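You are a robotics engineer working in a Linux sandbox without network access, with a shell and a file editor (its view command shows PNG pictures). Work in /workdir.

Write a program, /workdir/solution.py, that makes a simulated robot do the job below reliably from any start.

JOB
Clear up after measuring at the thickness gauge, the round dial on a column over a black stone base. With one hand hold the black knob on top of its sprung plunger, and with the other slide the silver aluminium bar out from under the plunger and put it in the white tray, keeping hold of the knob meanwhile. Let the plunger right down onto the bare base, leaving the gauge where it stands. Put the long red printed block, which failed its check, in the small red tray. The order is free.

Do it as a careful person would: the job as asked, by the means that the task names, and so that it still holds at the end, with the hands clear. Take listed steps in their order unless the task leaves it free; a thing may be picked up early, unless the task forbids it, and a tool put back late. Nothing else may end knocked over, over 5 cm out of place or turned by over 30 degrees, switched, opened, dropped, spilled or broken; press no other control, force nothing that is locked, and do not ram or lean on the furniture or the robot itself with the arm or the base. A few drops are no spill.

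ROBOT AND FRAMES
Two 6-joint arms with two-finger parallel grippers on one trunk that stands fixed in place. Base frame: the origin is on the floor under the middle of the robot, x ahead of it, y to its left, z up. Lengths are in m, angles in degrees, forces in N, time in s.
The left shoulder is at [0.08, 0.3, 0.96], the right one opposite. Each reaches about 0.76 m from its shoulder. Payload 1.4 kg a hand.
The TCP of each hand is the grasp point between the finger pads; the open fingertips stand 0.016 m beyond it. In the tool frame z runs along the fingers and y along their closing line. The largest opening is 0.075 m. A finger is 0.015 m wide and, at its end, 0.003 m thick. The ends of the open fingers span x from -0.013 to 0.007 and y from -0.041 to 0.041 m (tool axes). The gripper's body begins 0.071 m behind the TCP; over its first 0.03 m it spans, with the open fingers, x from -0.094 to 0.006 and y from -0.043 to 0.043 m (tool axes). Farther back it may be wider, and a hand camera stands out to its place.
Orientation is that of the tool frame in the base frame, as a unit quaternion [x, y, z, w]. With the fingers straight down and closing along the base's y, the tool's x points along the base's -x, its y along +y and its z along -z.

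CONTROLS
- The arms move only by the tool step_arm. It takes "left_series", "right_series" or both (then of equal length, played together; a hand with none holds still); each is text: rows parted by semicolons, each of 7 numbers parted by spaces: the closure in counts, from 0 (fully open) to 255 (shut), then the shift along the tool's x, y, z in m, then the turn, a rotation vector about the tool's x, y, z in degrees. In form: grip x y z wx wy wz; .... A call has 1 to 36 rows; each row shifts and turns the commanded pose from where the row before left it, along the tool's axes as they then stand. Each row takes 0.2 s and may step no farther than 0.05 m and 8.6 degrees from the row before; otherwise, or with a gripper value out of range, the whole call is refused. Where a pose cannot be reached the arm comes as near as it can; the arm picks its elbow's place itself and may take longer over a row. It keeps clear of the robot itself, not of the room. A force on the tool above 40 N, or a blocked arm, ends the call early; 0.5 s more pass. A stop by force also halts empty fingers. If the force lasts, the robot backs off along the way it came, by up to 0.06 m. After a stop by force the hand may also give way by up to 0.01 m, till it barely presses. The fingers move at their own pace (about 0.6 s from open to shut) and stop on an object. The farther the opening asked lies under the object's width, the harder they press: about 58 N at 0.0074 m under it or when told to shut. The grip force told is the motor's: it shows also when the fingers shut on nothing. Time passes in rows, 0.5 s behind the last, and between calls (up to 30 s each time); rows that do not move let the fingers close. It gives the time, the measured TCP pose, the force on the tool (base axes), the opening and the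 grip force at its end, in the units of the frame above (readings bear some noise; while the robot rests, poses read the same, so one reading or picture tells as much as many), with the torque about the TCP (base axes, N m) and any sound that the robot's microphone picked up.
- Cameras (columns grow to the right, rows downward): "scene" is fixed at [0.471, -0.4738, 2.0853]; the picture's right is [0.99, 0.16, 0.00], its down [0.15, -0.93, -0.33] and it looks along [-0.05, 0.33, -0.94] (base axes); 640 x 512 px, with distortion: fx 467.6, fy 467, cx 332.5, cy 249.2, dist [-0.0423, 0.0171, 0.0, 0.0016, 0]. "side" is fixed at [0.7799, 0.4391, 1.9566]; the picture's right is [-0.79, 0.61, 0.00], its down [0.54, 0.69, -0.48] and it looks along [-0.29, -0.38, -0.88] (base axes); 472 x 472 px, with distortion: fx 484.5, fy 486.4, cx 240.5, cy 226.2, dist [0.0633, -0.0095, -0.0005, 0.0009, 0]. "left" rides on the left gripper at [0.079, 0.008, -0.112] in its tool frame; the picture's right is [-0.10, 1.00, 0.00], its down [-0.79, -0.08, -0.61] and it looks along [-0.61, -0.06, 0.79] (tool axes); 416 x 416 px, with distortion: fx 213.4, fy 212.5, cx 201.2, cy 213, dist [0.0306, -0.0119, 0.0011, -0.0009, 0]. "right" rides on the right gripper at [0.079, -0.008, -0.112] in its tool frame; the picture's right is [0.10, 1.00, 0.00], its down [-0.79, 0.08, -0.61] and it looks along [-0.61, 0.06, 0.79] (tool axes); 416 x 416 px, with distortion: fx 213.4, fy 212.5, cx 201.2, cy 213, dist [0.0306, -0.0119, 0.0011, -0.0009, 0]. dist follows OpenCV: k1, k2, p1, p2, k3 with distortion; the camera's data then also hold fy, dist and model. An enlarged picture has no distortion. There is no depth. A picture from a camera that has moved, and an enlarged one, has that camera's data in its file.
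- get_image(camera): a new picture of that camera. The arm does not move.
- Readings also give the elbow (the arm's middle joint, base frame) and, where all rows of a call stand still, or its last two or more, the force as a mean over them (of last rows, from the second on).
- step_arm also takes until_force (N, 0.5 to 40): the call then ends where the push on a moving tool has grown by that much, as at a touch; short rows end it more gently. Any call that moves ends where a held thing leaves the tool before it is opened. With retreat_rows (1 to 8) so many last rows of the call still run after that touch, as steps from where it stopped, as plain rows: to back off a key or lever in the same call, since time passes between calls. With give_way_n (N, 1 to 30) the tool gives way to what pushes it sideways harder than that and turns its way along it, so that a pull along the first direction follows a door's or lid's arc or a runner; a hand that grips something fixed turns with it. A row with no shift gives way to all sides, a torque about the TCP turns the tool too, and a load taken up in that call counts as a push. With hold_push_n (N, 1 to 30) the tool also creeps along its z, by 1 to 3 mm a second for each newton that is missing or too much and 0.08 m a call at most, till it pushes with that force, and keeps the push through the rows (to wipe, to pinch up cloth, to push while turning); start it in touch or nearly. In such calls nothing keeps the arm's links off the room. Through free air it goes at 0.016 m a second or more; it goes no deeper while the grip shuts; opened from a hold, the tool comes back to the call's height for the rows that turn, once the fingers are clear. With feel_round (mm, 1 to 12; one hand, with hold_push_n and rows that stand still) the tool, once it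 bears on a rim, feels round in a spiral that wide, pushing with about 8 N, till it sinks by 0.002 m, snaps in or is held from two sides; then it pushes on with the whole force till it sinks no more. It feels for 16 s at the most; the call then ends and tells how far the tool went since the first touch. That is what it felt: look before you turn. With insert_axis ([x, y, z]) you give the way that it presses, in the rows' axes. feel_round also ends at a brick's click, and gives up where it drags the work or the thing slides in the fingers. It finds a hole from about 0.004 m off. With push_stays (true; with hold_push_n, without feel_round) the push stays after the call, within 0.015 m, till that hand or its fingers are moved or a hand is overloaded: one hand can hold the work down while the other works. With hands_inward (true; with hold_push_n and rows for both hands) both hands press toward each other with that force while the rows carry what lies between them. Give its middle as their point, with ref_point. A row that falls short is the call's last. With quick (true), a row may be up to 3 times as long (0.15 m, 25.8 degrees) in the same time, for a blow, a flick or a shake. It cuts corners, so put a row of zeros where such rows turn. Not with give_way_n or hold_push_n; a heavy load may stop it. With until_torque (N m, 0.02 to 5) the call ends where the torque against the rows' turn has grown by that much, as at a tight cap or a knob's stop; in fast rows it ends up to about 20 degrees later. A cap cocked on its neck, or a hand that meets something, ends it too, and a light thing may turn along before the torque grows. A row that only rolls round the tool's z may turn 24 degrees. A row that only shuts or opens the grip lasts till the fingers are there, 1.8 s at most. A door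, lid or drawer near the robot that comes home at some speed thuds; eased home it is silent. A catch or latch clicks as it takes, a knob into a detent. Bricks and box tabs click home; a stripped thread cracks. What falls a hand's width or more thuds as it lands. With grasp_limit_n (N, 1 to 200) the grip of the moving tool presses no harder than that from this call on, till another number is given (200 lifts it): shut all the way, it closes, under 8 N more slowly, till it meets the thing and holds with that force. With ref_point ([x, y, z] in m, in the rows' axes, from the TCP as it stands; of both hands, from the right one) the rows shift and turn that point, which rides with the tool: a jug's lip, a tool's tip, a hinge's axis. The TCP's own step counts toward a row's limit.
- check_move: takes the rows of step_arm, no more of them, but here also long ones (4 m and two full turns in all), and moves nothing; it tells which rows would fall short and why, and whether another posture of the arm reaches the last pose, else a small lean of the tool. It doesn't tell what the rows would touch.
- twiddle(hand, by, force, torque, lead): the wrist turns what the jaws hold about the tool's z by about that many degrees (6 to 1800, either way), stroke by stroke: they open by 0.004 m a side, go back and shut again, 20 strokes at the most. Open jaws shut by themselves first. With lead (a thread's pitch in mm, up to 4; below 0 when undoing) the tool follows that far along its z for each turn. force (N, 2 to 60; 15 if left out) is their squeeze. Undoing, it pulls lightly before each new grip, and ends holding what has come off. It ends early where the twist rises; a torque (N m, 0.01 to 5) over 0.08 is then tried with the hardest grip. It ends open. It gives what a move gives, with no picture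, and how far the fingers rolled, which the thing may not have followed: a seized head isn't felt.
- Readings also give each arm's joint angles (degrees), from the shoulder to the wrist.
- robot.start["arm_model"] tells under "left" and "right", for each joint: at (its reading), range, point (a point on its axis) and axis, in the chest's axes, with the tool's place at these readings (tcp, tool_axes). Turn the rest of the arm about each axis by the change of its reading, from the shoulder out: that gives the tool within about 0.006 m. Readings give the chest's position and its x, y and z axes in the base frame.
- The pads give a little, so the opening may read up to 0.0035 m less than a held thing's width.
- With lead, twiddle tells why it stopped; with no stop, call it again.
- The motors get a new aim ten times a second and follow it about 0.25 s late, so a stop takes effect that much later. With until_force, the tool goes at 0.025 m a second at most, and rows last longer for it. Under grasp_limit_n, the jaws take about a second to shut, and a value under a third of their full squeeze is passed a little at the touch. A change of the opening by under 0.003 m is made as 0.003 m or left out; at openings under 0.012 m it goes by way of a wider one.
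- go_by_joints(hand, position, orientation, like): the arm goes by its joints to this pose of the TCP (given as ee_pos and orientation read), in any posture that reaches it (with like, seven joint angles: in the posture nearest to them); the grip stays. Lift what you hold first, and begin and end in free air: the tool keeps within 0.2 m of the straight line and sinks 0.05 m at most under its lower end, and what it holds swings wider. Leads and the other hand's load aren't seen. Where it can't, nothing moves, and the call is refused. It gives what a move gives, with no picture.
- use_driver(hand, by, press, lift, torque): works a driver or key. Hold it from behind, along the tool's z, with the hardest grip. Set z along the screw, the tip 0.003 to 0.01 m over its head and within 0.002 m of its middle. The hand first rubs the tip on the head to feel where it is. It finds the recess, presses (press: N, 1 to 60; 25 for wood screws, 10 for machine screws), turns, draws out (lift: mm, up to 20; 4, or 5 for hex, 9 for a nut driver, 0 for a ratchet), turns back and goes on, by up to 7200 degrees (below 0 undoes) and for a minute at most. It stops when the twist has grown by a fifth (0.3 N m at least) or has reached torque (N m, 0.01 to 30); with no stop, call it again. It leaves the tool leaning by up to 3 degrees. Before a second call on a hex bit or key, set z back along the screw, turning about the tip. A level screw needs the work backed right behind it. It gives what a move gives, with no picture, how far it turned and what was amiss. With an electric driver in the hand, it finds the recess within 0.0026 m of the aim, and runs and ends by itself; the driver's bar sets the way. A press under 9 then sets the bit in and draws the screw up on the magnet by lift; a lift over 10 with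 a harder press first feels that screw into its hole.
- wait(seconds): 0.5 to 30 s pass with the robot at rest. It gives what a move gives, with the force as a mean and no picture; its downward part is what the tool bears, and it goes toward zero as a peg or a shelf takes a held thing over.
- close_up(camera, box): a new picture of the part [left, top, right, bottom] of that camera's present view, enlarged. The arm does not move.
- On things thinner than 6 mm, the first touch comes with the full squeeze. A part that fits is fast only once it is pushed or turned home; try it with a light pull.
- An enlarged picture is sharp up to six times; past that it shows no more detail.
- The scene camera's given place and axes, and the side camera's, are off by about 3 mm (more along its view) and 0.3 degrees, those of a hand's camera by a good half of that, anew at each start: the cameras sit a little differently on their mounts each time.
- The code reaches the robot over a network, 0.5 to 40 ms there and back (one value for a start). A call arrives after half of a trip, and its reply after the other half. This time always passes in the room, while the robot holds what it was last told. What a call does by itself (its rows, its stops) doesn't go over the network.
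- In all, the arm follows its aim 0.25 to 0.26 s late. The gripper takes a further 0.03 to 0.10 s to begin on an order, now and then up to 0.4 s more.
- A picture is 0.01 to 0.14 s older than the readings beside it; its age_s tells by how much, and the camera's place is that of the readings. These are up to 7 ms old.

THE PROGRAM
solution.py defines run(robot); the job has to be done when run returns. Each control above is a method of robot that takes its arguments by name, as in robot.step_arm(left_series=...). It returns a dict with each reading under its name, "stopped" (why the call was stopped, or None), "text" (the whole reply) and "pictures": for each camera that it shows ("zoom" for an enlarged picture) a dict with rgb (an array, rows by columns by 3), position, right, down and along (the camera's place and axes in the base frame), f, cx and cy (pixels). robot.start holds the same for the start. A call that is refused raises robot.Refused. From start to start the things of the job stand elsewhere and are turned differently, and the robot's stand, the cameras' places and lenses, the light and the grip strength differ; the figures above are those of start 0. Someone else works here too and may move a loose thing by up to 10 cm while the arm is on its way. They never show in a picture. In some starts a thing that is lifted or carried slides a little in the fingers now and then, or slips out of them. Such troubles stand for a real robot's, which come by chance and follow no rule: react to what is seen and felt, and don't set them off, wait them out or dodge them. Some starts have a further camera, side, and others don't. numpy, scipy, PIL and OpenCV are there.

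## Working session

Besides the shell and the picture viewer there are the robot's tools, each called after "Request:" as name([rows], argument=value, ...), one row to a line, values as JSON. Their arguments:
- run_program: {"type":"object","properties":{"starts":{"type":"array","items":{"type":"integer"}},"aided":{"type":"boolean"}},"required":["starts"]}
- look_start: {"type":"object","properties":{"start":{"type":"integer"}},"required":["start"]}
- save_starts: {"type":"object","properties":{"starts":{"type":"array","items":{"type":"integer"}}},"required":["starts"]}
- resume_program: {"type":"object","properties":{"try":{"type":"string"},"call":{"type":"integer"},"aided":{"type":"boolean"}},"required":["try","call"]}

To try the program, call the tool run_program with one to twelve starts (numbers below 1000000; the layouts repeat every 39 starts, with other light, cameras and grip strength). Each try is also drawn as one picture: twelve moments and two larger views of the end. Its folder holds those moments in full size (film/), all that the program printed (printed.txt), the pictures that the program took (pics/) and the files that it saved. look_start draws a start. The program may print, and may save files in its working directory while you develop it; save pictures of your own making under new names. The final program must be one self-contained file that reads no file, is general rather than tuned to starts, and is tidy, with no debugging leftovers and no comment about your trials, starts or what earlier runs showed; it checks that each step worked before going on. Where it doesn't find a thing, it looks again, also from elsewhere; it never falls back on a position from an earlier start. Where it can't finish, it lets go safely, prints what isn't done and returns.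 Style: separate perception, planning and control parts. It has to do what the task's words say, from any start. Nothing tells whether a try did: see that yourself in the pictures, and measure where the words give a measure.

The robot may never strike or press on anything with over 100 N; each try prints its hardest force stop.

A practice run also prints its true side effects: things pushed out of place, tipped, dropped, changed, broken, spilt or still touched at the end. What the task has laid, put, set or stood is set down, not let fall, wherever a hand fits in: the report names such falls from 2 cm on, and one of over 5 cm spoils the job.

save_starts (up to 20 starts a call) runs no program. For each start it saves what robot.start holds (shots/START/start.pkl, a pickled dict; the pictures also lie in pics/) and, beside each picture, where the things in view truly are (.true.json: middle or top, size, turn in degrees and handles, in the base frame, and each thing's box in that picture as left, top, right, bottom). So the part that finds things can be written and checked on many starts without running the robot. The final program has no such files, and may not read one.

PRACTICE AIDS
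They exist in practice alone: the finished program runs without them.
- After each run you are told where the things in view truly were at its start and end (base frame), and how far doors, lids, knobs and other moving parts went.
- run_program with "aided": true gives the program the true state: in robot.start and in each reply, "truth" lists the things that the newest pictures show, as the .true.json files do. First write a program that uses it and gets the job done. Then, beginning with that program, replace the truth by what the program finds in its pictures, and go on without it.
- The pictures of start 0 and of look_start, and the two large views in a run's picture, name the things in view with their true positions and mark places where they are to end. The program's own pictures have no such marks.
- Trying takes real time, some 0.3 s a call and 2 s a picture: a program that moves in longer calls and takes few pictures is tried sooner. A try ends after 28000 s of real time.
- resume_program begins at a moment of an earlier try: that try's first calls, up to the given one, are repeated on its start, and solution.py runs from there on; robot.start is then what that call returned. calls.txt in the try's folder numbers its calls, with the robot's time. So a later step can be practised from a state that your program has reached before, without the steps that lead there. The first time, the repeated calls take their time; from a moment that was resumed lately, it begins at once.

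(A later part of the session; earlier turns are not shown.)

View /workdir/runs/036_start810/film.png

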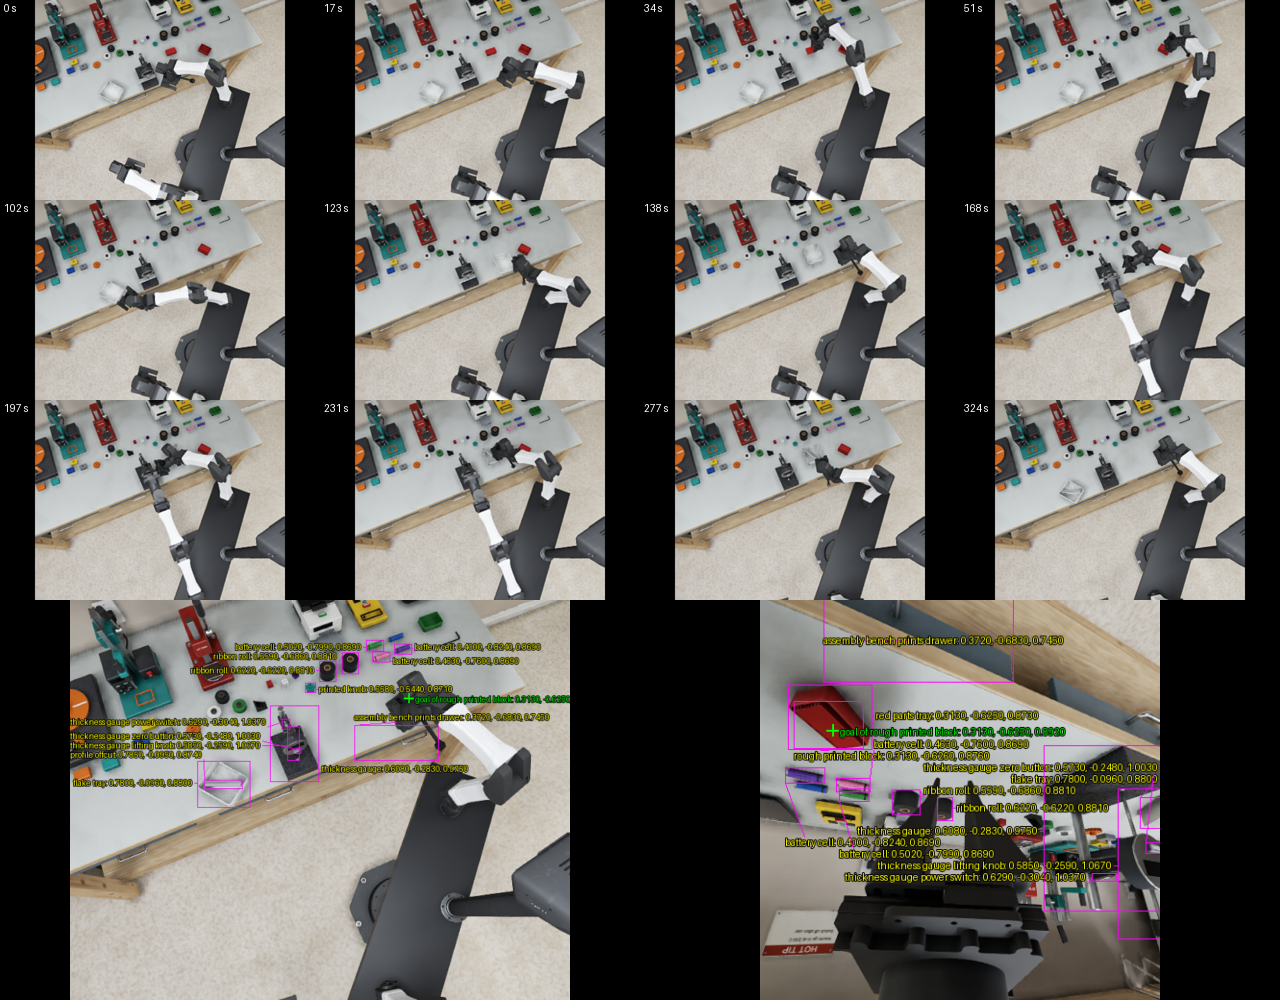

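View /workdir/runs/036_start817/film.png

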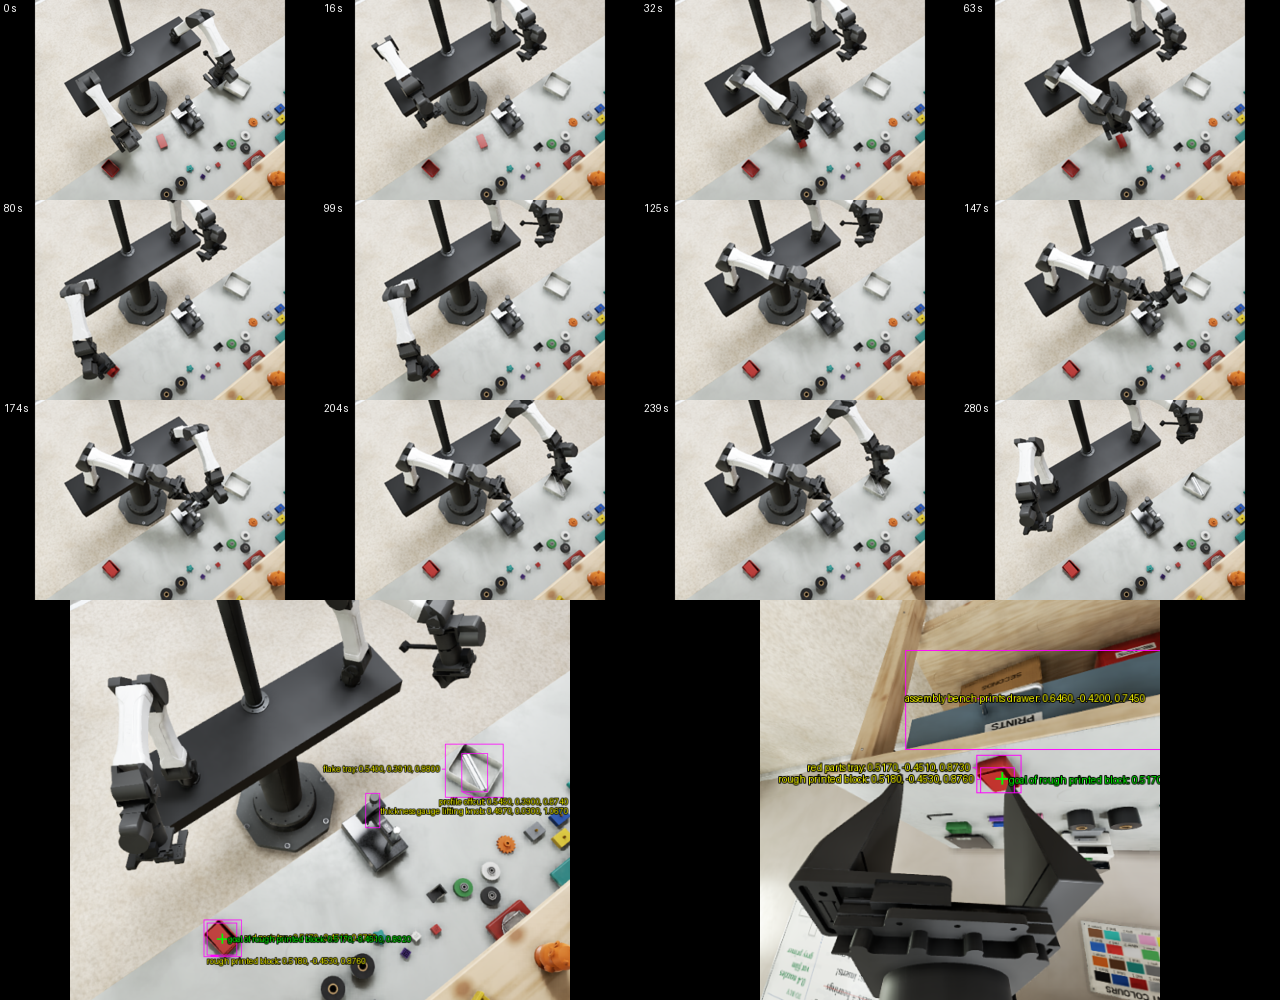

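Request:
run_program(starts=[819,820,821,822,823,824,825,826,827,828])

```text
start 819: the program ran to its end; ended at 187 s after 150 calls; force stops 0; side effects: none; picture: runs/037_start819/film.png
truly, at the start (base frame, m): thickness gauge lifting knob middle [0.497, -0.02, 1.087], slid to 0.0195 (shut 0.0, open 0.04); profile offcut middle [0.502, -0.01, 0.91], turned -90.0 degrees; flake tray middle [0.555, 0.307, 0.88], turned 165.0 degrees; rough printed block middle [0.493, -0.326, 0.872], turned -7.0 degrees; red parts tray middle [0.586, -0.488, 0.873], turned 111.0 degrees; thickness gauge middle [0.53, -0.02, 0.975], turned -90.0 degrees; assembly bench prints drawer middle [0.646, -0.47, 0.745], slid to 0.0 (shut 0.0, open 0.33); thickness gauge power switch middle [0.56, -0.02, 1.037], turned to -12.0 degrees (shut -12.0, open 12.0); assembly bench fittings drawer middle [0.646, 0.08, 0.745], slid to 0.0 (shut 0.0, open 0.33); printed gear middle [0.76, 0.27, 0.869], turned -90.0 degrees; printed knob middle [0.75, -0.17, 0.871], turned -90.0 degrees; ribbon roll middle [0.78, -0.34, 0.881], turned -90.0 degrees; ribbon roll middle [0.78, -0.25, 0.881], turned -90.0 degrees; printed housing middle [0.78, 0.36, 0.869], turned -90.0 degrees; battery cell middle [0.765, -0.46, 0.869], turned -90.0 degrees; first printed roller bearing middle [0.79, 0.18, 0.879], slid to 0.0 (shut 0.0, open 0.006)
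truly, at the end (base frame, m): thickness gauge lifting knob middle [0.497, -0.02, 1.067], slid to -0.0 (shut 0.0, open 0.04); profile offcut middle [0.56, 0.31, 0.874], turned 38.0 degrees; flake tray middle [0.555, 0.307, 0.88], turned 165.0 degrees; rough printed block middle [0.583, -0.487, 0.876], turned -158.0 degrees; red parts tray middle [0.583, -0.486, 0.873], turned 113.0 degrees; assembly bench prints drawer middle [0.646, -0.47, 0.745], slid to 0.0 (shut 0.0, open 0.33)
truly, parts that move: thickness gauge lifting knob slides from 0 (shut) to 40 (open) mm: 19.5 at the start, -0 to 28.1 on the way, -0 at the end; assembly bench prints drawer slides from 0 (shut) to 330 (open) mm: 0 at the start, 0 to 0 on the way, 0 at the end; thickness gauge power switch turns from -12 (shut) to 12 (open) degrees: -12 at the start, -12 to -12 on the way, -12 at the end; assembly bench fittings drawer slides from 0 (shut) to 330 (open) mm: 0 at the start, 0 to 0 on the way, 0 at the end; first printed roller bearing slides from 0 (shut) to 6 (open) mm: 0 at the start, 0 to 0 on the way, 0 at the end; second printed roller bearing slides from 0 (shut) to 6 (open) mm: 0 at the start, 0 to 0 on the way, 0 at the end; thickness gauge zero button slides from 0 (shut) to 3 (open) mm: -0 at the start, -0 to -0 on the way, -0 at the end; third printed roller bearing slides from 0 (shut) to 6 (open) mm: 0 at the start, 0 to 0 on the way, 0 at the end

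start 820: the program ran to its end; ended at 191 s after 172 calls; force stops 0; side effects: none; picture: runs/037_start820/film.png
truly, at the start (base frame, m): thickness gauge lifting knob middle [0.547, 0.03, 1.087], slid to 0.0195 (shut 0.0, open 0.04); profile offcut middle [0.552, 0.04, 0.91], turned -90.0 degrees; flake tray middle [0.576, 0.287, 0.88], turned 107.0 degrees; rough printed block middle [0.62, -0.092, 0.872], turned -135.0 degrees; red parts tray middle [0.727, -0.277, 0.873], turned -67.0 degrees; thickness gauge middle [0.58, 0.03, 0.975], turned -90.0 degrees; assembly bench prints drawer middle [0.696, -0.42, 0.745], slid to 0.0 (shut 0.0, open 0.33); assembly bench fittings drawer middle [0.696, 0.13, 0.745], slid to 0.0 (shut 0.0, open 0.33); thickness gauge power switch middle [0.61, 0.03, 1.037], turned to -12.0 degrees (shut -12.0, open 12.0); printed gear middle [0.81, 0.32, 0.869], turned -90.0 degrees; battery cell middle [0.815, -0.41, 0.869], turned -90.0 degrees; ribbon roll middle [0.83, -0.29, 0.881], turned -90.0 degrees; printed knob middle [0.8, -0.12, 0.871], turned -90.0 degrees; ribbon roll middle [0.83, -0.2, 0.881], turned -90.0 degrees; printed housing middle [0.83, 0.41, 0.869], turned -90.0 degrees
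truly, at the end (base frame, m): thickness gauge lifting knob middle [0.547, 0.03, 1.067], slid to -0.0 (shut 0.0, open 0.04); profile offcut middle [0.581, 0.288, 0.874], turned -19.0 degrees; flake tray middle [0.576, 0.287, 0.88], turned 107.0 degrees; rough printed block middle [0.725, -0.277, 0.876], turned -158.0 degrees; red parts tray middle [0.727, -0.276, 0.873], turned -67.0 degrees
truly, parts that move: thickness gauge lifting knob slides from 0 (shut) to 40 (open) mm: 19.5 at the start, -0 to 32.8 on the way, -0 at the end; assembly bench prints drawer slides from 0 (shut) to 330 (open) mm: 0 at the start, 0 to 0 on the way, 0 at the end; assembly bench fittings drawer slides from 0 (shut) to 330 (open) mm: 0 at the start, 0 to 0 on the way, 0 at the end; thickness gauge power switch turns from -12 (shut) to 12 (open) degrees: -12 at the start, -12 to -12 on the way, -12 at the end; second printed roller bearing slides from 0 (shut) to 6 (open) mm: 0 at the start, 0 to 0 on the way, 0 at the end; tag printer print button slides from 0 (shut) to 3 (open) mm: -0 at the start, -0 to -0 on the way, -0 at the end; thickness gauge zero button slides from 0 (shut) to 3 (open) mm: -0 at the start, -0 to -0 on the way, -0 at the end; first printed roller bearing slides from 0 (shut) to 6 (open) mm: 0 at the start, 0 to 0 on the way, 0 at the end

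start 821: the program ran to its end; ended at 206 s after 163 calls; force stops 0; side effects: none; picture: runs/037_start821/film.png
truly, at the start (base frame, m): thickness gauge lifting knob middle [0.497, -0.02, 1.087], slid to 0.0195 (shut 0.0, open 0.04); profile offcut middle [0.502, -0.01, 0.91], turned -90.0 degrees; flake tray middle [0.593, 0.198, 0.88], turned 78.0 degrees; rough printed block middle [0.626, -0.275, 0.872], turned 91.0 degrees; red parts tray middle [0.614, -0.405, 0.873], turned 116.0 degrees; thickness gauge middle [0.53, -0.02, 0.975], turned -90.0 degrees; thickness gauge zero button middle [0.48, -0.02, 1.003], slid to -0.0 (shut 0.0, open 0.003); assembly bench prints drawer middle [0.646, -0.47, 0.745], slid to 0.0 (shut 0.0, open 0.33); thickness gauge power switch middle [0.56, -0.02, 1.037], turned to -12.0 degrees (shut -12.0, open 12.0); assembly bench fittings drawer middle [0.646, 0.08, 0.745], slid to 0.0 (shut 0.0, open 0.33); printed gear middle [0.76, 0.27, 0.869], turned -90.0 degrees; printed knob middle [0.75, -0.17, 0.871], turned -90.0 degrees; ribbon roll middle [0.78, -0.34, 0.881], turned -90.0 degrees; ribbon roll middle [0.78, -0.25, 0.881], turned -90.0 degrees; printed housing middle [0.78, 0.36, 0.869], turned -90.0 degrees; battery cell middle [0.765, -0.46, 0.869], turned -90.0 degrees
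truly, at the end (base frame, m): thickness gauge lifting knob middle [0.497, -0.02, 1.067], slid to -0.0 (shut 0.0, open 0.04); profile offcut middle [0.598, 0.2, 0.874], turned 23.0 degrees; flake tray middle [0.593, 0.198, 0.88], turned 78.0 degrees; rough printed block middle [0.611, -0.401, 0.876], turned 29.0 degrees; red parts tray middle [0.612, -0.4, 0.873], turned 119.0 degrees; assembly bench prints drawer middle [0.646, -0.47, 0.745], slid to 0.0 (shut 0.0, open 0.33)
truly, parts that move: thickness gauge lifting knob slides from 0 (shut) to 40 (open) mm: 19.5 at the start, -0 to 29.2 on the way, -0 at the end; thickness gauge zero button slides from 0 (shut) to 3 (open) mm: -0 at the start, -0 to -0 on the way, -0 at the end; assembly bench prints drawer slides from 0 (shut) to 330 (open) mm: 0 at the start, 0 to 0 on the way, 0 at the end; thickness gauge power switch turns from -12 (shut) to 12 (open) degrees: -12 at the start, -12 to -12 on the way, -12 at the end; assembly bench fittings drawer slides from 0 (shut) to 330 (open) mm: 0 at the start, 0 to 0 on the way, 0 at the end; cell tester cradle spring contact slides from 0 (shut) to 5 (open) mm: -0 at the start, -0 to -0 on the way, -0 at the end; tag printer power switch turns from -12 (shut) to 12 (open) degrees: -12 at the start, -12 to -12 on the way, -12 at the end; second printed roller bearing slides from 0 (shut) to 6 (open) mm: 0 at the start, 0 to 0 on the way, 0 at the end

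start 822: the program ran to its end; ended at 199 s after 154 calls; force stops 0; side effects: none; picture: runs/037_start822/film.png
truly, at the start (base frame, m): thickness gauge lifting knob middle [0.497, -0.02, 1.087], slid to 0.0195 (shut 0.0, open 0.04); profile offcut middle [0.502, -0.01, 0.91], turned -90.0 degrees; flake tray middle [0.552, 0.258, 0.88], turned -61.0 degrees; rough printed block middle [0.674, -0.244, 0.872], turned -173.0 degrees; red parts tray middle [0.532, -0.374, 0.873], turned 4.0 degrees; thickness gauge middle [0.53, -0.02, 0.975], turned -90.0 degrees; thickness gauge zero button middle [0.48, -0.02, 1.003], slid to -0.0 (shut 0.0, open 0.003); assembly bench prints drawer middle [0.646, -0.47, 0.745], slid to 0.0 (shut 0.0, open 0.33); thickness gauge power switch middle [0.56, -0.02, 1.037], turned to -12.0 degrees (shut -12.0, open 12.0); assembly bench fittings drawer middle [0.646, 0.08, 0.745], slid to 0.0 (shut 0.0, open 0.33); printed gear middle [0.76, 0.27, 0.869], turned -90.0 degrees; printed knob middle [0.75, -0.17, 0.871], turned -90.0 degrees; ribbon roll middle [0.78, -0.34, 0.881], turned -90.0 degrees; ribbon roll middle [0.78, -0.25, 0.881], turned -90.0 degrees; printed housing middle [0.78, 0.36, 0.869], turned -90.0 degrees; battery cell middle [0.765, -0.46, 0.869], turned -90.0 degrees
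truly, at the end (base frame, m): thickness gauge lifting knob middle [0.497, -0.02, 1.067], slid to -0.0 (shut 0.0, open 0.04); profile offcut middle [0.555, 0.259, 0.874], turned -7.0 degrees; flake tray middle [0.552, 0.258, 0.88], turned -61.0 degrees; rough printed block middle [0.531, -0.375, 0.876], turned 96.0 degrees; red parts tray middle [0.532, -0.374, 0.873], turned 4.0 degrees; assembly bench prints drawer middle [0.646, -0.47, 0.745], slid to 0.0 (shut 0.0, open 0.33)
truly, parts that move: thickness gauge lifting knob slides from 0 (shut) to 40 (open) mm: 19.5 at the start, -0 to 32.2 on the way, -0 at the end; thickness gauge zero button slides from 0 (shut) to 3 (open) mm: -0 at the start, -0 to -0 on the way, -0 at the end; assembly bench prints drawer slides from 0 (shut) to 330 (open) mm: 0 at the start, 0 to 0 on the way, 0 at the end; thickness gauge power switch turns from -12 (shut) to 12 (open) degrees: -12 at the start, -12 to -12 on the way, -12 at the end; assembly bench fittings drawer slides from 0 (shut) to 330 (open) mm: 0 at the start, 0 to 0 on the way, 0 at the end; second printed roller bearing slides from 0 (shut) to 6 (open) mm: 0 at the start, 0 to 0 on the way, 0 at the end; first printed roller bearing slides from 0 (shut) to 6 (open) mm: 0 at the start, 0 to 0 on the way, 0 at the end; third printed roller bearing slides from 0 (shut) to 6 (open) mm: 0 at the start, 0 to 0 on the way, 0 at the end

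start 823: the program ran to its end; ended at 694 s after 724 calls; force stops 0; side effects: none; picture: runs/037_start823/film.png
truly, at the start (base frame, m): thickness gauge lifting knob middle [0.547, -0.32, 1.087], slid to 0.0195 (shut 0.0, open 0.04); profile offcut middle [0.552, -0.31, 0.91], turned -90.0 degrees; flake tray middle [0.699, -0.152, 0.88], turned -23.0 degrees; rough printed block middle [0.622, -0.587, 0.872], turned 72.0 degrees; red parts tray middle [0.621, -0.712, 0.873], turned 180.0 degrees; thickness gauge zero button middle [0.53, -0.32, 1.003], slid to -0.0 (shut 0.0, open 0.003); thickness gauge middle [0.58, -0.32, 0.975], turned -90.0 degrees; assembly bench swatches drawer middle [0.696, 0.33, 0.745], slid to 0.0 (shut 0.0, open 0.33); thickness gauge power switch middle [0.61, -0.32, 1.037], turned to -12.0 degrees (shut -12.0, open 12.0); flexible printed bumper middle [0.8, 0.27, 0.87]; flexible printed bumper middle [0.8, 0.37, 0.87]; assembly bench fittings drawer middle [0.696, -0.22, 0.745], slid to 0.0 (shut 0.0, open 0.33)
truly, at the end (base frame, m): thickness gauge lifting knob middle [0.547, -0.32, 1.087], slid to 0.0195 (shut 0.0, open 0.04); profile offcut middle [0.552, -0.31, 0.91], turned -90.0 degrees; flake tray middle [0.619, -0.111, 0.88], turned -23.0 degrees; rough printed block middle [0.615, -0.711, 0.876], turned 84.0 degrees; red parts tray middle [0.614, -0.711, 0.873], turned 176.0 degrees; thickness gauge zero button middle [0.53, -0.32, 1.003], slid to -0.0 (shut 0.0, open 0.003); thickness gauge middle [0.58, -0.32, 0.975], turned -90.0 degrees; thickness gauge power switch middle [0.61, -0.32, 1.037], turned to -12.0 degrees (shut -12.0, open 12.0)
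truly, parts that move: thickness gauge lifting knob slides from 0 (shut) to 40 (open) mm: 19.5 at the start, 19.5 to 19.5 on the way, 19.5 at the end; thickness gauge zero button slides from 0 (shut) to 3 (open) mm: -0 at the start, -0 to -0 on the way, -0 at the end; assembly bench swatches drawer slides from 0 (shut) to 330 (open) mm: 0 at the start, 0 to 0 on the way, 0 at the end; thickness gauge power switch turns from -12 (shut) to 12 (open) degrees: -12 at the start, -12 to -12 on the way, -12 at the end; assembly bench fittings drawer slides from 0 (shut) to 330 (open) mm: 0 at the start, 0 to 0 on the way, 0 at the end; assembly bench prints drawer slides from 0 (shut) to 330 (open) mm: 0 at the start, 0 to 0 on the way, 0 at the end; cell tester cradle spring contact slides from 0 (shut) to 5 (open) mm: -0 at the start, -0 to -0 on the way, -0 at the end; second printed roller bearing slides from 0 (shut) to 6 (open) mm: 0 at the start, 0 to 0 on the way, 0 at the end
Not done: putting the bar in the white tray, because the gauge is not to be seen.

start 824: the program crashed; ended at 310 s after 317 calls; force stops 0; side effects: none; picture: runs/037_start824/film.png
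truly, at the start (base frame, m): thickness gauge lifting knob middle [0.497, 0.08, 1.087], slid to 0.0195 (shut 0.0, open 0.04); profile offcut middle [0.502, 0.09, 0.91], turned -90.0 degrees; flake tray middle [0.563, 0.304, 0.88], turned 153.0 degrees; rough printed block middle [0.566, -0.276, 0.872], turned 180.0 degrees; red parts tray middle [0.483, -0.324, 0.873], turned 174.0 degrees; thickness gauge middle [0.53, 0.08, 0.975], turned -90.0 degrees; assembly bench prints drawer middle [0.646, -0.37, 0.745], slid to 0.0 (shut 0.0, open 0.33); assembly bench fittings drawer middle [0.646, 0.18, 0.745], slid to 0.0 (shut 0.0, open 0.33); thickness gauge power switch middle [0.56, 0.08, 1.037], turned to -12.0 degrees (shut -12.0, open 12.0); printed gear middle [0.76, 0.37, 0.869], turned -90.0 degrees; battery cell middle [0.765, -0.36, 0.869], turned -90.0 degrees; ribbon roll middle [0.78, -0.24, 0.881], turned -90.0 degrees; first printed roller bearing middle [0.79, 0.28, 0.879], slid to 0.0 (shut 0.0, open 0.006); printed roller middle [0.79, 0.28, 0.868], turned -90.0 degrees; battery cell middle [0.765, -0.45, 0.869], turned -90.0 degrees; printed bracket middle [0.75, 0.12, 0.877], turned -90.0 degrees
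truly, at the end (base frame, m): thickness gauge lifting knob middle [0.497, 0.08, 1.067], slid to -0.0 (shut 0.0, open 0.04); profile offcut middle [0.517, 0.228, 0.87], turned 15.0 degrees; flake tray middle [0.569, 0.324, 0.88], turned 158.0 degrees; rough printed block middle [0.486, -0.322, 0.876], turned 86.0 degrees; red parts tray middle [0.485, -0.325, 0.873], turned 174.0 degrees; thickness gauge zero button middle [0.48, 0.08, 1.003], slid to -0.0 (shut 0.0, open 0.003); thickness gauge middle [0.53, 0.08, 0.975], turned -90.0 degrees; thickness gauge power switch middle [0.56, 0.08, 1.037], turned to -12.0 degrees (shut -12.0, open 12.0); assembly bench prints drawer middle [0.646, -0.37, 0.745], slid to 0.0 (shut 0.0, open 0.33)
truly, parts that move: thickness gauge lifting knob slides from 0 (shut) to 40 (open) mm: 19.5 at the start, -0 to 31.3 on the way, -0 at the end; assembly bench prints drawer slides from 0 (shut) to 330 (open) mm: 0 at the start, 0 to 0 on the way, 0 at the end; assembly bench fittings drawer slides from 0 (shut) to 330 (open) mm: 0 at the start, 0 to 0 on the way, 0 at the end; thickness gauge power switch turns from -12 (shut) to 12 (open) degrees: -12 at the start, -12 to -12 on the way, -12 at the end; first printed roller bearing slides from 0 (shut) to 6 (open) mm: 0 at the start, 0 to 0 on the way, 0 at the end; thickness gauge zero button slides from 0 (shut) to 3 (open) mm: -0 at the start, -0 to -0 on the way, -0 at the end; second printed roller bearing slides from 0 (shut) to 6 (open) mm: 0 at the start, 0 to 0 on the way, 0 at the end; third printed roller bearing slides from 0 (shut) to 6 (open) mm: 0 at the start, 0 to 0 on the way, 0 at the end
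Traceback (most recent call last):
  File "solution.py", line 2654, in run
    Job(robot).run()
    ~~~~~~~~~~~~~~^^
  File "solution.py", line 2644, in run
    self.work()
    ~~~~~~~~~^^
  File "solution.py", line 2638, in work
    if self.report("putting the bar in the white tray", self.persist(self.clear_gauge, holder, puller, tries=10)):
                                                        ~~~~~~~~~~~~^^^^^^^^^^^^^^^^^^^^^^^^^^^^^^^^^^^^^^^^^^^^
  File "solution.py", line 2491, in persist
    step(*arguments)
    ~~~~^^^^^^^^^^^^
  File "solution.py", line 2611, in clear_gauge
    self.stow(puller, BAR, WHITE_TRAY)
    ~~~~~~~~~^^^^^^^^^^^^^^^^^^^^^^^^^
  File "solution.py", line 2541, in stow
    worker.put(kind, tray)
    ~~~~~~~~~~^^^^^^^^^^^^
  File "solution.py", line 2268, in put
    if self.lay(tray):
       ~~~~~~~~^^^^^^
  File "solution.py", line 2227, in lay
    berth = plan()
  File "solution.py", line 2221, in plan
    berth, cost = placement(hand.arm, hand.load, self.width, eyes[tray], self.space(), near)
                  ~~~~~~~~~^^^^^^^^^^^^^^^^^^^^^^^^^^^^^^^^^^^^^^^^^^^^^^^^^^^^^^^^^^^^^^^^^
  File "solution.py", line 1554, in placement
    to_tool, options = inverse(load.pose), []
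                               ^^^^^^^^^
AttributeError: 'NoneType' object has no attribute 'pose'

start 825: the program ran to its end; ended at 229 s after 176 calls; force stops 0; side effects: none; picture: runs/037_start825/film.png
truly, at the start (base frame, m): thickness gauge lifting knob middle [0.497, 0.08, 1.087], slid to 0.0195 (shut 0.0, open 0.04); profile offcut middle [0.502, 0.09, 0.91], turned -90.0 degrees; flake tray middle [0.562, 0.278, 0.88], turned -12.0 degrees; rough printed block middle [0.509, -0.079, 0.872], turned 138.0 degrees; red parts tray middle [0.6, -0.394, 0.873], turned -129.0 degrees; thickness gauge middle [0.53, 0.08, 0.975], turned -90.0 degrees; thickness gauge zero button middle [0.48, 0.08, 1.003], slid to -0.0 (shut 0.0, open 0.003); assembly bench prints drawer middle [0.646, -0.37, 0.745], slid to 0.0 (shut 0.0, open 0.33); assembly bench fittings drawer middle [0.646, 0.18, 0.745], slid to 0.0 (shut 0.0, open 0.33); thickness gauge power switch middle [0.56, 0.08, 1.037], turned to -12.0 degrees (shut -12.0, open 12.0); printed gear middle [0.76, 0.37, 0.869], turned -90.0 degrees; battery cell middle [0.765, -0.36, 0.869], turned -90.0 degrees; ribbon roll middle [0.78, -0.24, 0.881], turned -90.0 degrees; first printed roller bearing middle [0.79, 0.28, 0.879], slid to 0.0 (shut 0.0, open 0.006); printed roller middle [0.79, 0.28, 0.868], turned -90.0 degrees; printed bracket middle [0.75, 0.12, 0.877], turned -90.0 degrees
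truly, at the end (base frame, m): thickness gauge lifting knob middle [0.497, 0.08, 1.067], slid to -0.0 (shut 0.0, open 0.04); profile offcut middle [0.564, 0.276, 0.874], turned -65.0 degrees; flake tray middle [0.562, 0.278, 0.88], turned -12.0 degrees; rough printed block middle [0.597, -0.397, 0.876], turned 143.0 degrees; red parts tray middle [0.597, -0.396, 0.873], turned -130.0 degrees; thickness gauge zero button middle [0.48, 0.08, 1.003], slid to -0.0 (shut 0.0, open 0.003); thickness gauge middle [0.53, 0.08, 0.975], turned -90.0 degrees; assembly bench prints drawer middle [0.646, -0.37, 0.745], slid to 0.0 (shut 0.0, open 0.33); thickness gauge power switch middle [0.56, 0.08, 1.037], turned to -12.0 degrees (shut -12.0, open 12.0)
truly, parts that move: thickness gauge lifting knob slides from 0 (shut) to 40 (open) mm: 19.5 at the start, -0 to 32.3 on the way, -0 at the end; thickness gauge zero button slides from 0 (shut) to 3 (open) mm: -0 at the start, -0 to -0 on the way, -0 at the end; assembly bench prints drawer slides from 0 (shut) to 330 (open) mm: 0 at the start, 0 to 0 on the way, 0 at the end; assembly bench fittings drawer slides from 0 (shut) to 330 (open) mm: 0 at the start, 0 to 0 on the way, 0 at the end; thickness gauge power switch turns from -12 (shut) to 12 (open) degrees: -12 at the start, -12 to -12 on the way, -12 at the end; first printed roller bearing slides from 0 (shut) to 6 (open) mm: 0 at the start, 0 to 0 on the way, 0 at the end; second printed roller bearing slides from 0 (shut) to 6 (open) mm: 0 at the start, 0 to 0 on the way, 0 at the end; third printed roller bearing slides from 0 (shut) to 6 (open) mm: 0 at the start, 0 to 0 on the way, 0 at the end

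start 826: the program ran to its end; ended at 492 s after 347 calls; force stops 0; side effects: none; picture: runs/037_start826/film.png
truly, at the start (base frame, m): thickness gauge lifting knob middle [0.497, -0.37, 1.087], slid to 0.0195 (shut 0.0, open 0.04); profile offcut middle [0.502, -0.36, 0.91], turned -90.0 degrees; flake tray middle [0.656, -0.219, 0.88], turned 177.0 degrees; rough printed block middle [0.665, -0.595, 0.872], turned -144.0 degrees; red parts tray middle [0.596, -0.72, 0.873], turned -164.0 degrees; assembly bench swatches drawer middle [0.646, 0.28, 0.745], slid to 0.0 (shut 0.0, open 0.33); flexible printed bumper middle [0.75, 0.32, 0.87]; flexible printed bumper middle [0.75, 0.22, 0.87]; thickness gauge zero button middle [0.48, -0.37, 1.003], slid to -0.0 (shut 0.0, open 0.003); thickness gauge middle [0.53, -0.37, 0.975], turned -90.0 degrees; printed housing middle [0.79, 0.1, 0.869], turned -90.0 degrees; spool rewinder crank middle [0.835, 0.287, 0.934], turned to 0.0 degrees (shut 0.0, open 360.0)
truly, at the end (base frame, m): thickness gauge lifting knob middle [0.497, -0.37, 1.067], slid to -0.0 (shut 0.0, open 0.04); profile offcut middle [0.653, -0.213, 0.874], turned -56.0 degrees; flake tray middle [0.654, -0.218, 0.88], turned 178.0 degrees; rough printed block middle [0.505, -0.69, 0.876], turned -83.0 degrees; red parts tray middle [0.505, -0.691, 0.873], turned -171.0 degrees; thickness gauge zero button middle [0.48, -0.37, 1.003], slid to -0.0 (shut 0.0, open 0.003); thickness gauge middle [0.53, -0.37, 0.975], turned -90.0 degrees; thickness gauge power switch middle [0.56, -0.37, 1.037], turned to -12.0 degrees (shut -12.0, open 12.0)
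truly, parts that move: thickness gauge lifting knob slides from 0 (shut) to 40 (open) mm: 19.5 at the start, -0 to 35.5 on the way, -0 at the end; assembly bench swatches drawer slides from 0 (shut) to 330 (open) mm: 0 at the start, 0 to 0 on the way, 0 at the end; thickness gauge zero button slides from 0 (shut) to 3 (open) mm: -0 at the start, -0 to -0 on the way, -0 at the end; spool rewinder crank turns from 0 (shut) to 360 (open) degrees: 0 at the start, 0 to 0 on the way, 0 at the end; thickness gauge power switch turns from -12 (shut) to 12 (open) degrees: -12 at the start, -12 to -12 on the way, -12 at the end; assembly bench fittings drawer slides from 0 (shut) to 330 (open) mm: 0 at the start, 0 to 0 on the way, 0 at the end; assembly bench prints drawer slides from 0 (shut) to 330 (open) mm: 0 at the start, 0 to 0 on the way, 0 at the end; second printed roller bearing slides from 0 (shut) to 6 (open) mm: 0 at the start, 0 to 0 on the way, 0 at the end

start 827: the program ran to its end; ended at 185 s after 148 calls; force stops 0; side effects: none; picture: runs/037_start827/film.png
truly, at the start (base frame, m): thickness gauge lifting knob middle [0.497, 0.03, 1.087], slid to 0.0195 (shut 0.0, open 0.04); profile offcut middle [0.502, 0.04, 0.91], turned -90.0 degrees; flake tray middle [0.586, 0.23, 0.88], turned -61.0 degrees; rough printed block middle [0.529, -0.163, 0.872], turned 106.0 degrees; red parts tray middle [0.586, -0.379, 0.873], turned -69.0 degrees; thickness gauge middle [0.53, 0.03, 0.975], turned -90.0 degrees; thickness gauge zero button middle [0.48, 0.03, 1.003], slid to -0.0 (shut 0.0, open 0.003); assembly bench prints drawer middle [0.646, -0.42, 0.745], slid to 0.0 (shut 0.0, open 0.33); assembly bench fittings drawer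 middle [0.646, 0.13, 0.745], slid to 0.0 (shut 0.0, open 0.33); thickness gauge power switch middle [0.56, 0.03, 1.037], turned to -12.0 degrees (shut -12.0, open 12.0); printed gear middle [0.76, 0.32, 0.869], turned -90.0 degrees; ribbon roll middle [0.78, -0.29, 0.881], turned -90.0 degrees; battery cell middle [0.765, -0.41, 0.869], turned -90.0 degrees; ribbon roll middle [0.78, -0.2, 0.881], turned -90.0 degrees; printed knob middle [0.75, -0.12, 0.871], turned -90.0 degrees; printed housing middle [0.78, 0.41, 0.869], turned -90.0 degrees
truly, at the end (base frame, m): thickness gauge lifting knob middle [0.497, 0.03, 1.067], slid to -0.0 (shut 0.0, open 0.04); profile offcut middle [0.59, 0.23, 0.874], turned -7.0 degrees; flake tray middle [0.586, 0.23, 0.88], turned -61.0 degrees; rough printed block middle [0.584, -0.379, 0.876], turned 21.0 degrees; red parts tray middle [0.584, -0.378, 0.873], turned -68.0 degrees; assembly bench prints drawer middle [0.646, -0.42, 0.745], slid to 0.0 (shut 0.0, open 0.33); thickness gauge zero button middle [0.481, 0.03, 1.003], slid to -0.0 (shut 0.0, open 0.003)
truly, parts that move: thickness gauge lifting knob slides from 0 (shut) to 40 (open) mm: 19.5 at the start, -0 to 31.6 on the way, -0 at the end; thickness gauge zero button slides from 0 (shut) to 3 (open) mm: -0 at the start, -0 to -0 on the way, -0 at the end; assembly bench prints drawer slides from 0 (shut) to 330 (open) mm: 0 at the start, 0 to 0 on the way, 0 at the end; assembly bench fittings drawer slides from 0 (shut) to 330 (open) mm: 0 at the start, 0 to 0 on the way, 0 at the end; thickness gauge power switch turns from -12 (shut) to 12 (open) degrees: -12 at the start, -12 to -12 on the way, -12 at the end; tag printer power switch turns from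 -12 (shut) to 12 (open) degrees: -12 at the start, -12 to -12 on the way, -12 at the end; second printed roller bearing slides from 0 (shut) to 6 (open) mm: 0 at the start, 0 to 0 on the way, 0 at the end; first printed roller bearing slides from 0 (shut) to 6 (open) mm: 0 at the start, 0 to 0 on the way, 0 at the end

start 828: the program ran to its end; ended at 179 s after 146 calls; force stops 0; side effects: none; picture: runs/037_start828/film.png
truly, at the start (base frame, m): thickness gauge lifting knob middle [0.497, 0.03, 1.087], slid to 0.0195 (shut 0.0, open 0.04); profile offcut middle [0.502, 0.04, 0.91], turned -90.0 degrees; flake tray middle [0.597, 0.24, 0.88], turned -29.0 degrees; rough printed block middle [0.59, -0.21, 0.872], turned 160.0 degrees; red parts tray middle [0.544, -0.462, 0.873], turned 17.0 degrees; thickness gauge middle [0.53, 0.03, 0.975], turned -90.0 degrees; thickness gauge zero button middle [0.48, 0.03, 1.003], slid to -0.0 (shut 0.0, open 0.003); assembly bench prints drawer middle [0.646, -0.42, 0.745], slid to 0.0 (shut 0.0, open 0.33); assembly bench fittings drawer middle [0.646, 0.13, 0.745], slid to 0.0 (shut 0.0, open 0.33); thickness gauge power switch middle [0.56, 0.03, 1.037], turned to -12.0 degrees (shut -12.0, open 12.0); printed gear middle [0.76, 0.32, 0.869], turned -90.0 degrees; ribbon roll middle [0.78, -0.29, 0.881], turned -90.0 degrees; battery cell middle [0.765, -0.41, 0.869], turned -90.0 degrees; ribbon roll middle [0.78, -0.2, 0.881], turned -90.0 degrees; printed knob middle [0.75, -0.12, 0.871], turned -90.0 degrees; printed housing middle [0.78, 0.41, 0.869], turned -90.0 degrees
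truly, at the end (base frame, m): thickness gauge lifting knob middle [0.497, 0.03, 1.067], slid to -0.0 (shut 0.0, open 0.04); profile offcut middle [0.602, 0.242, 0.874], turned 31.0 degrees; flake tray middle [0.597, 0.24, 0.88], turned -29.0 degrees; rough printed block middle [0.547, -0.465, 0.876], turned 105.0 degrees; red parts tray middle [0.547, -0.461, 0.873], turned 15.0 degrees; assembly bench prints drawer middle [0.646, -0.42, 0.745], slid to 0.0 (shut 0.0, open 0.33)
truly, parts that move: thickness gauge lifting knob slides from 0 (shut) to 40 (open) mm: 19.5 at the start, -0 to 30.7 on the way, -0 at the end; thickness gauge zero button slides from 0 (shut) to 3 (open) mm: -0 at the start, -0 to -0 on the way, -0 at the end; assembly bench prints drawer slides from 0 (shut) to 330 (open) mm: 0 at the start, 0 to 0 on the way, 0 at the end; assembly bench fittings drawer slides from 0 (shut) to 330 (open) mm: 0 at the start, 0 to 0 on the way, 0 at the end; thickness gauge power switch turns from -12 (shut) to 12 (open) degrees: -12 at the start, -12 to -12 on the way, -12 at the end; cell tester cradle spring contact slides from 0 (shut) to 5 (open) mm: -0 at the start, -0 to -0 on the way, -0 at the end; second printed roller bearing slides from 0 (shut) to 6 (open) mm: 0 at the start, 0 to 0 on the way, 0 at the end; first printed roller bearing slides from 0 (shut) to 6 (open) mm: 0 at the start, 0 to 0 on the way, 0 at the end
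```

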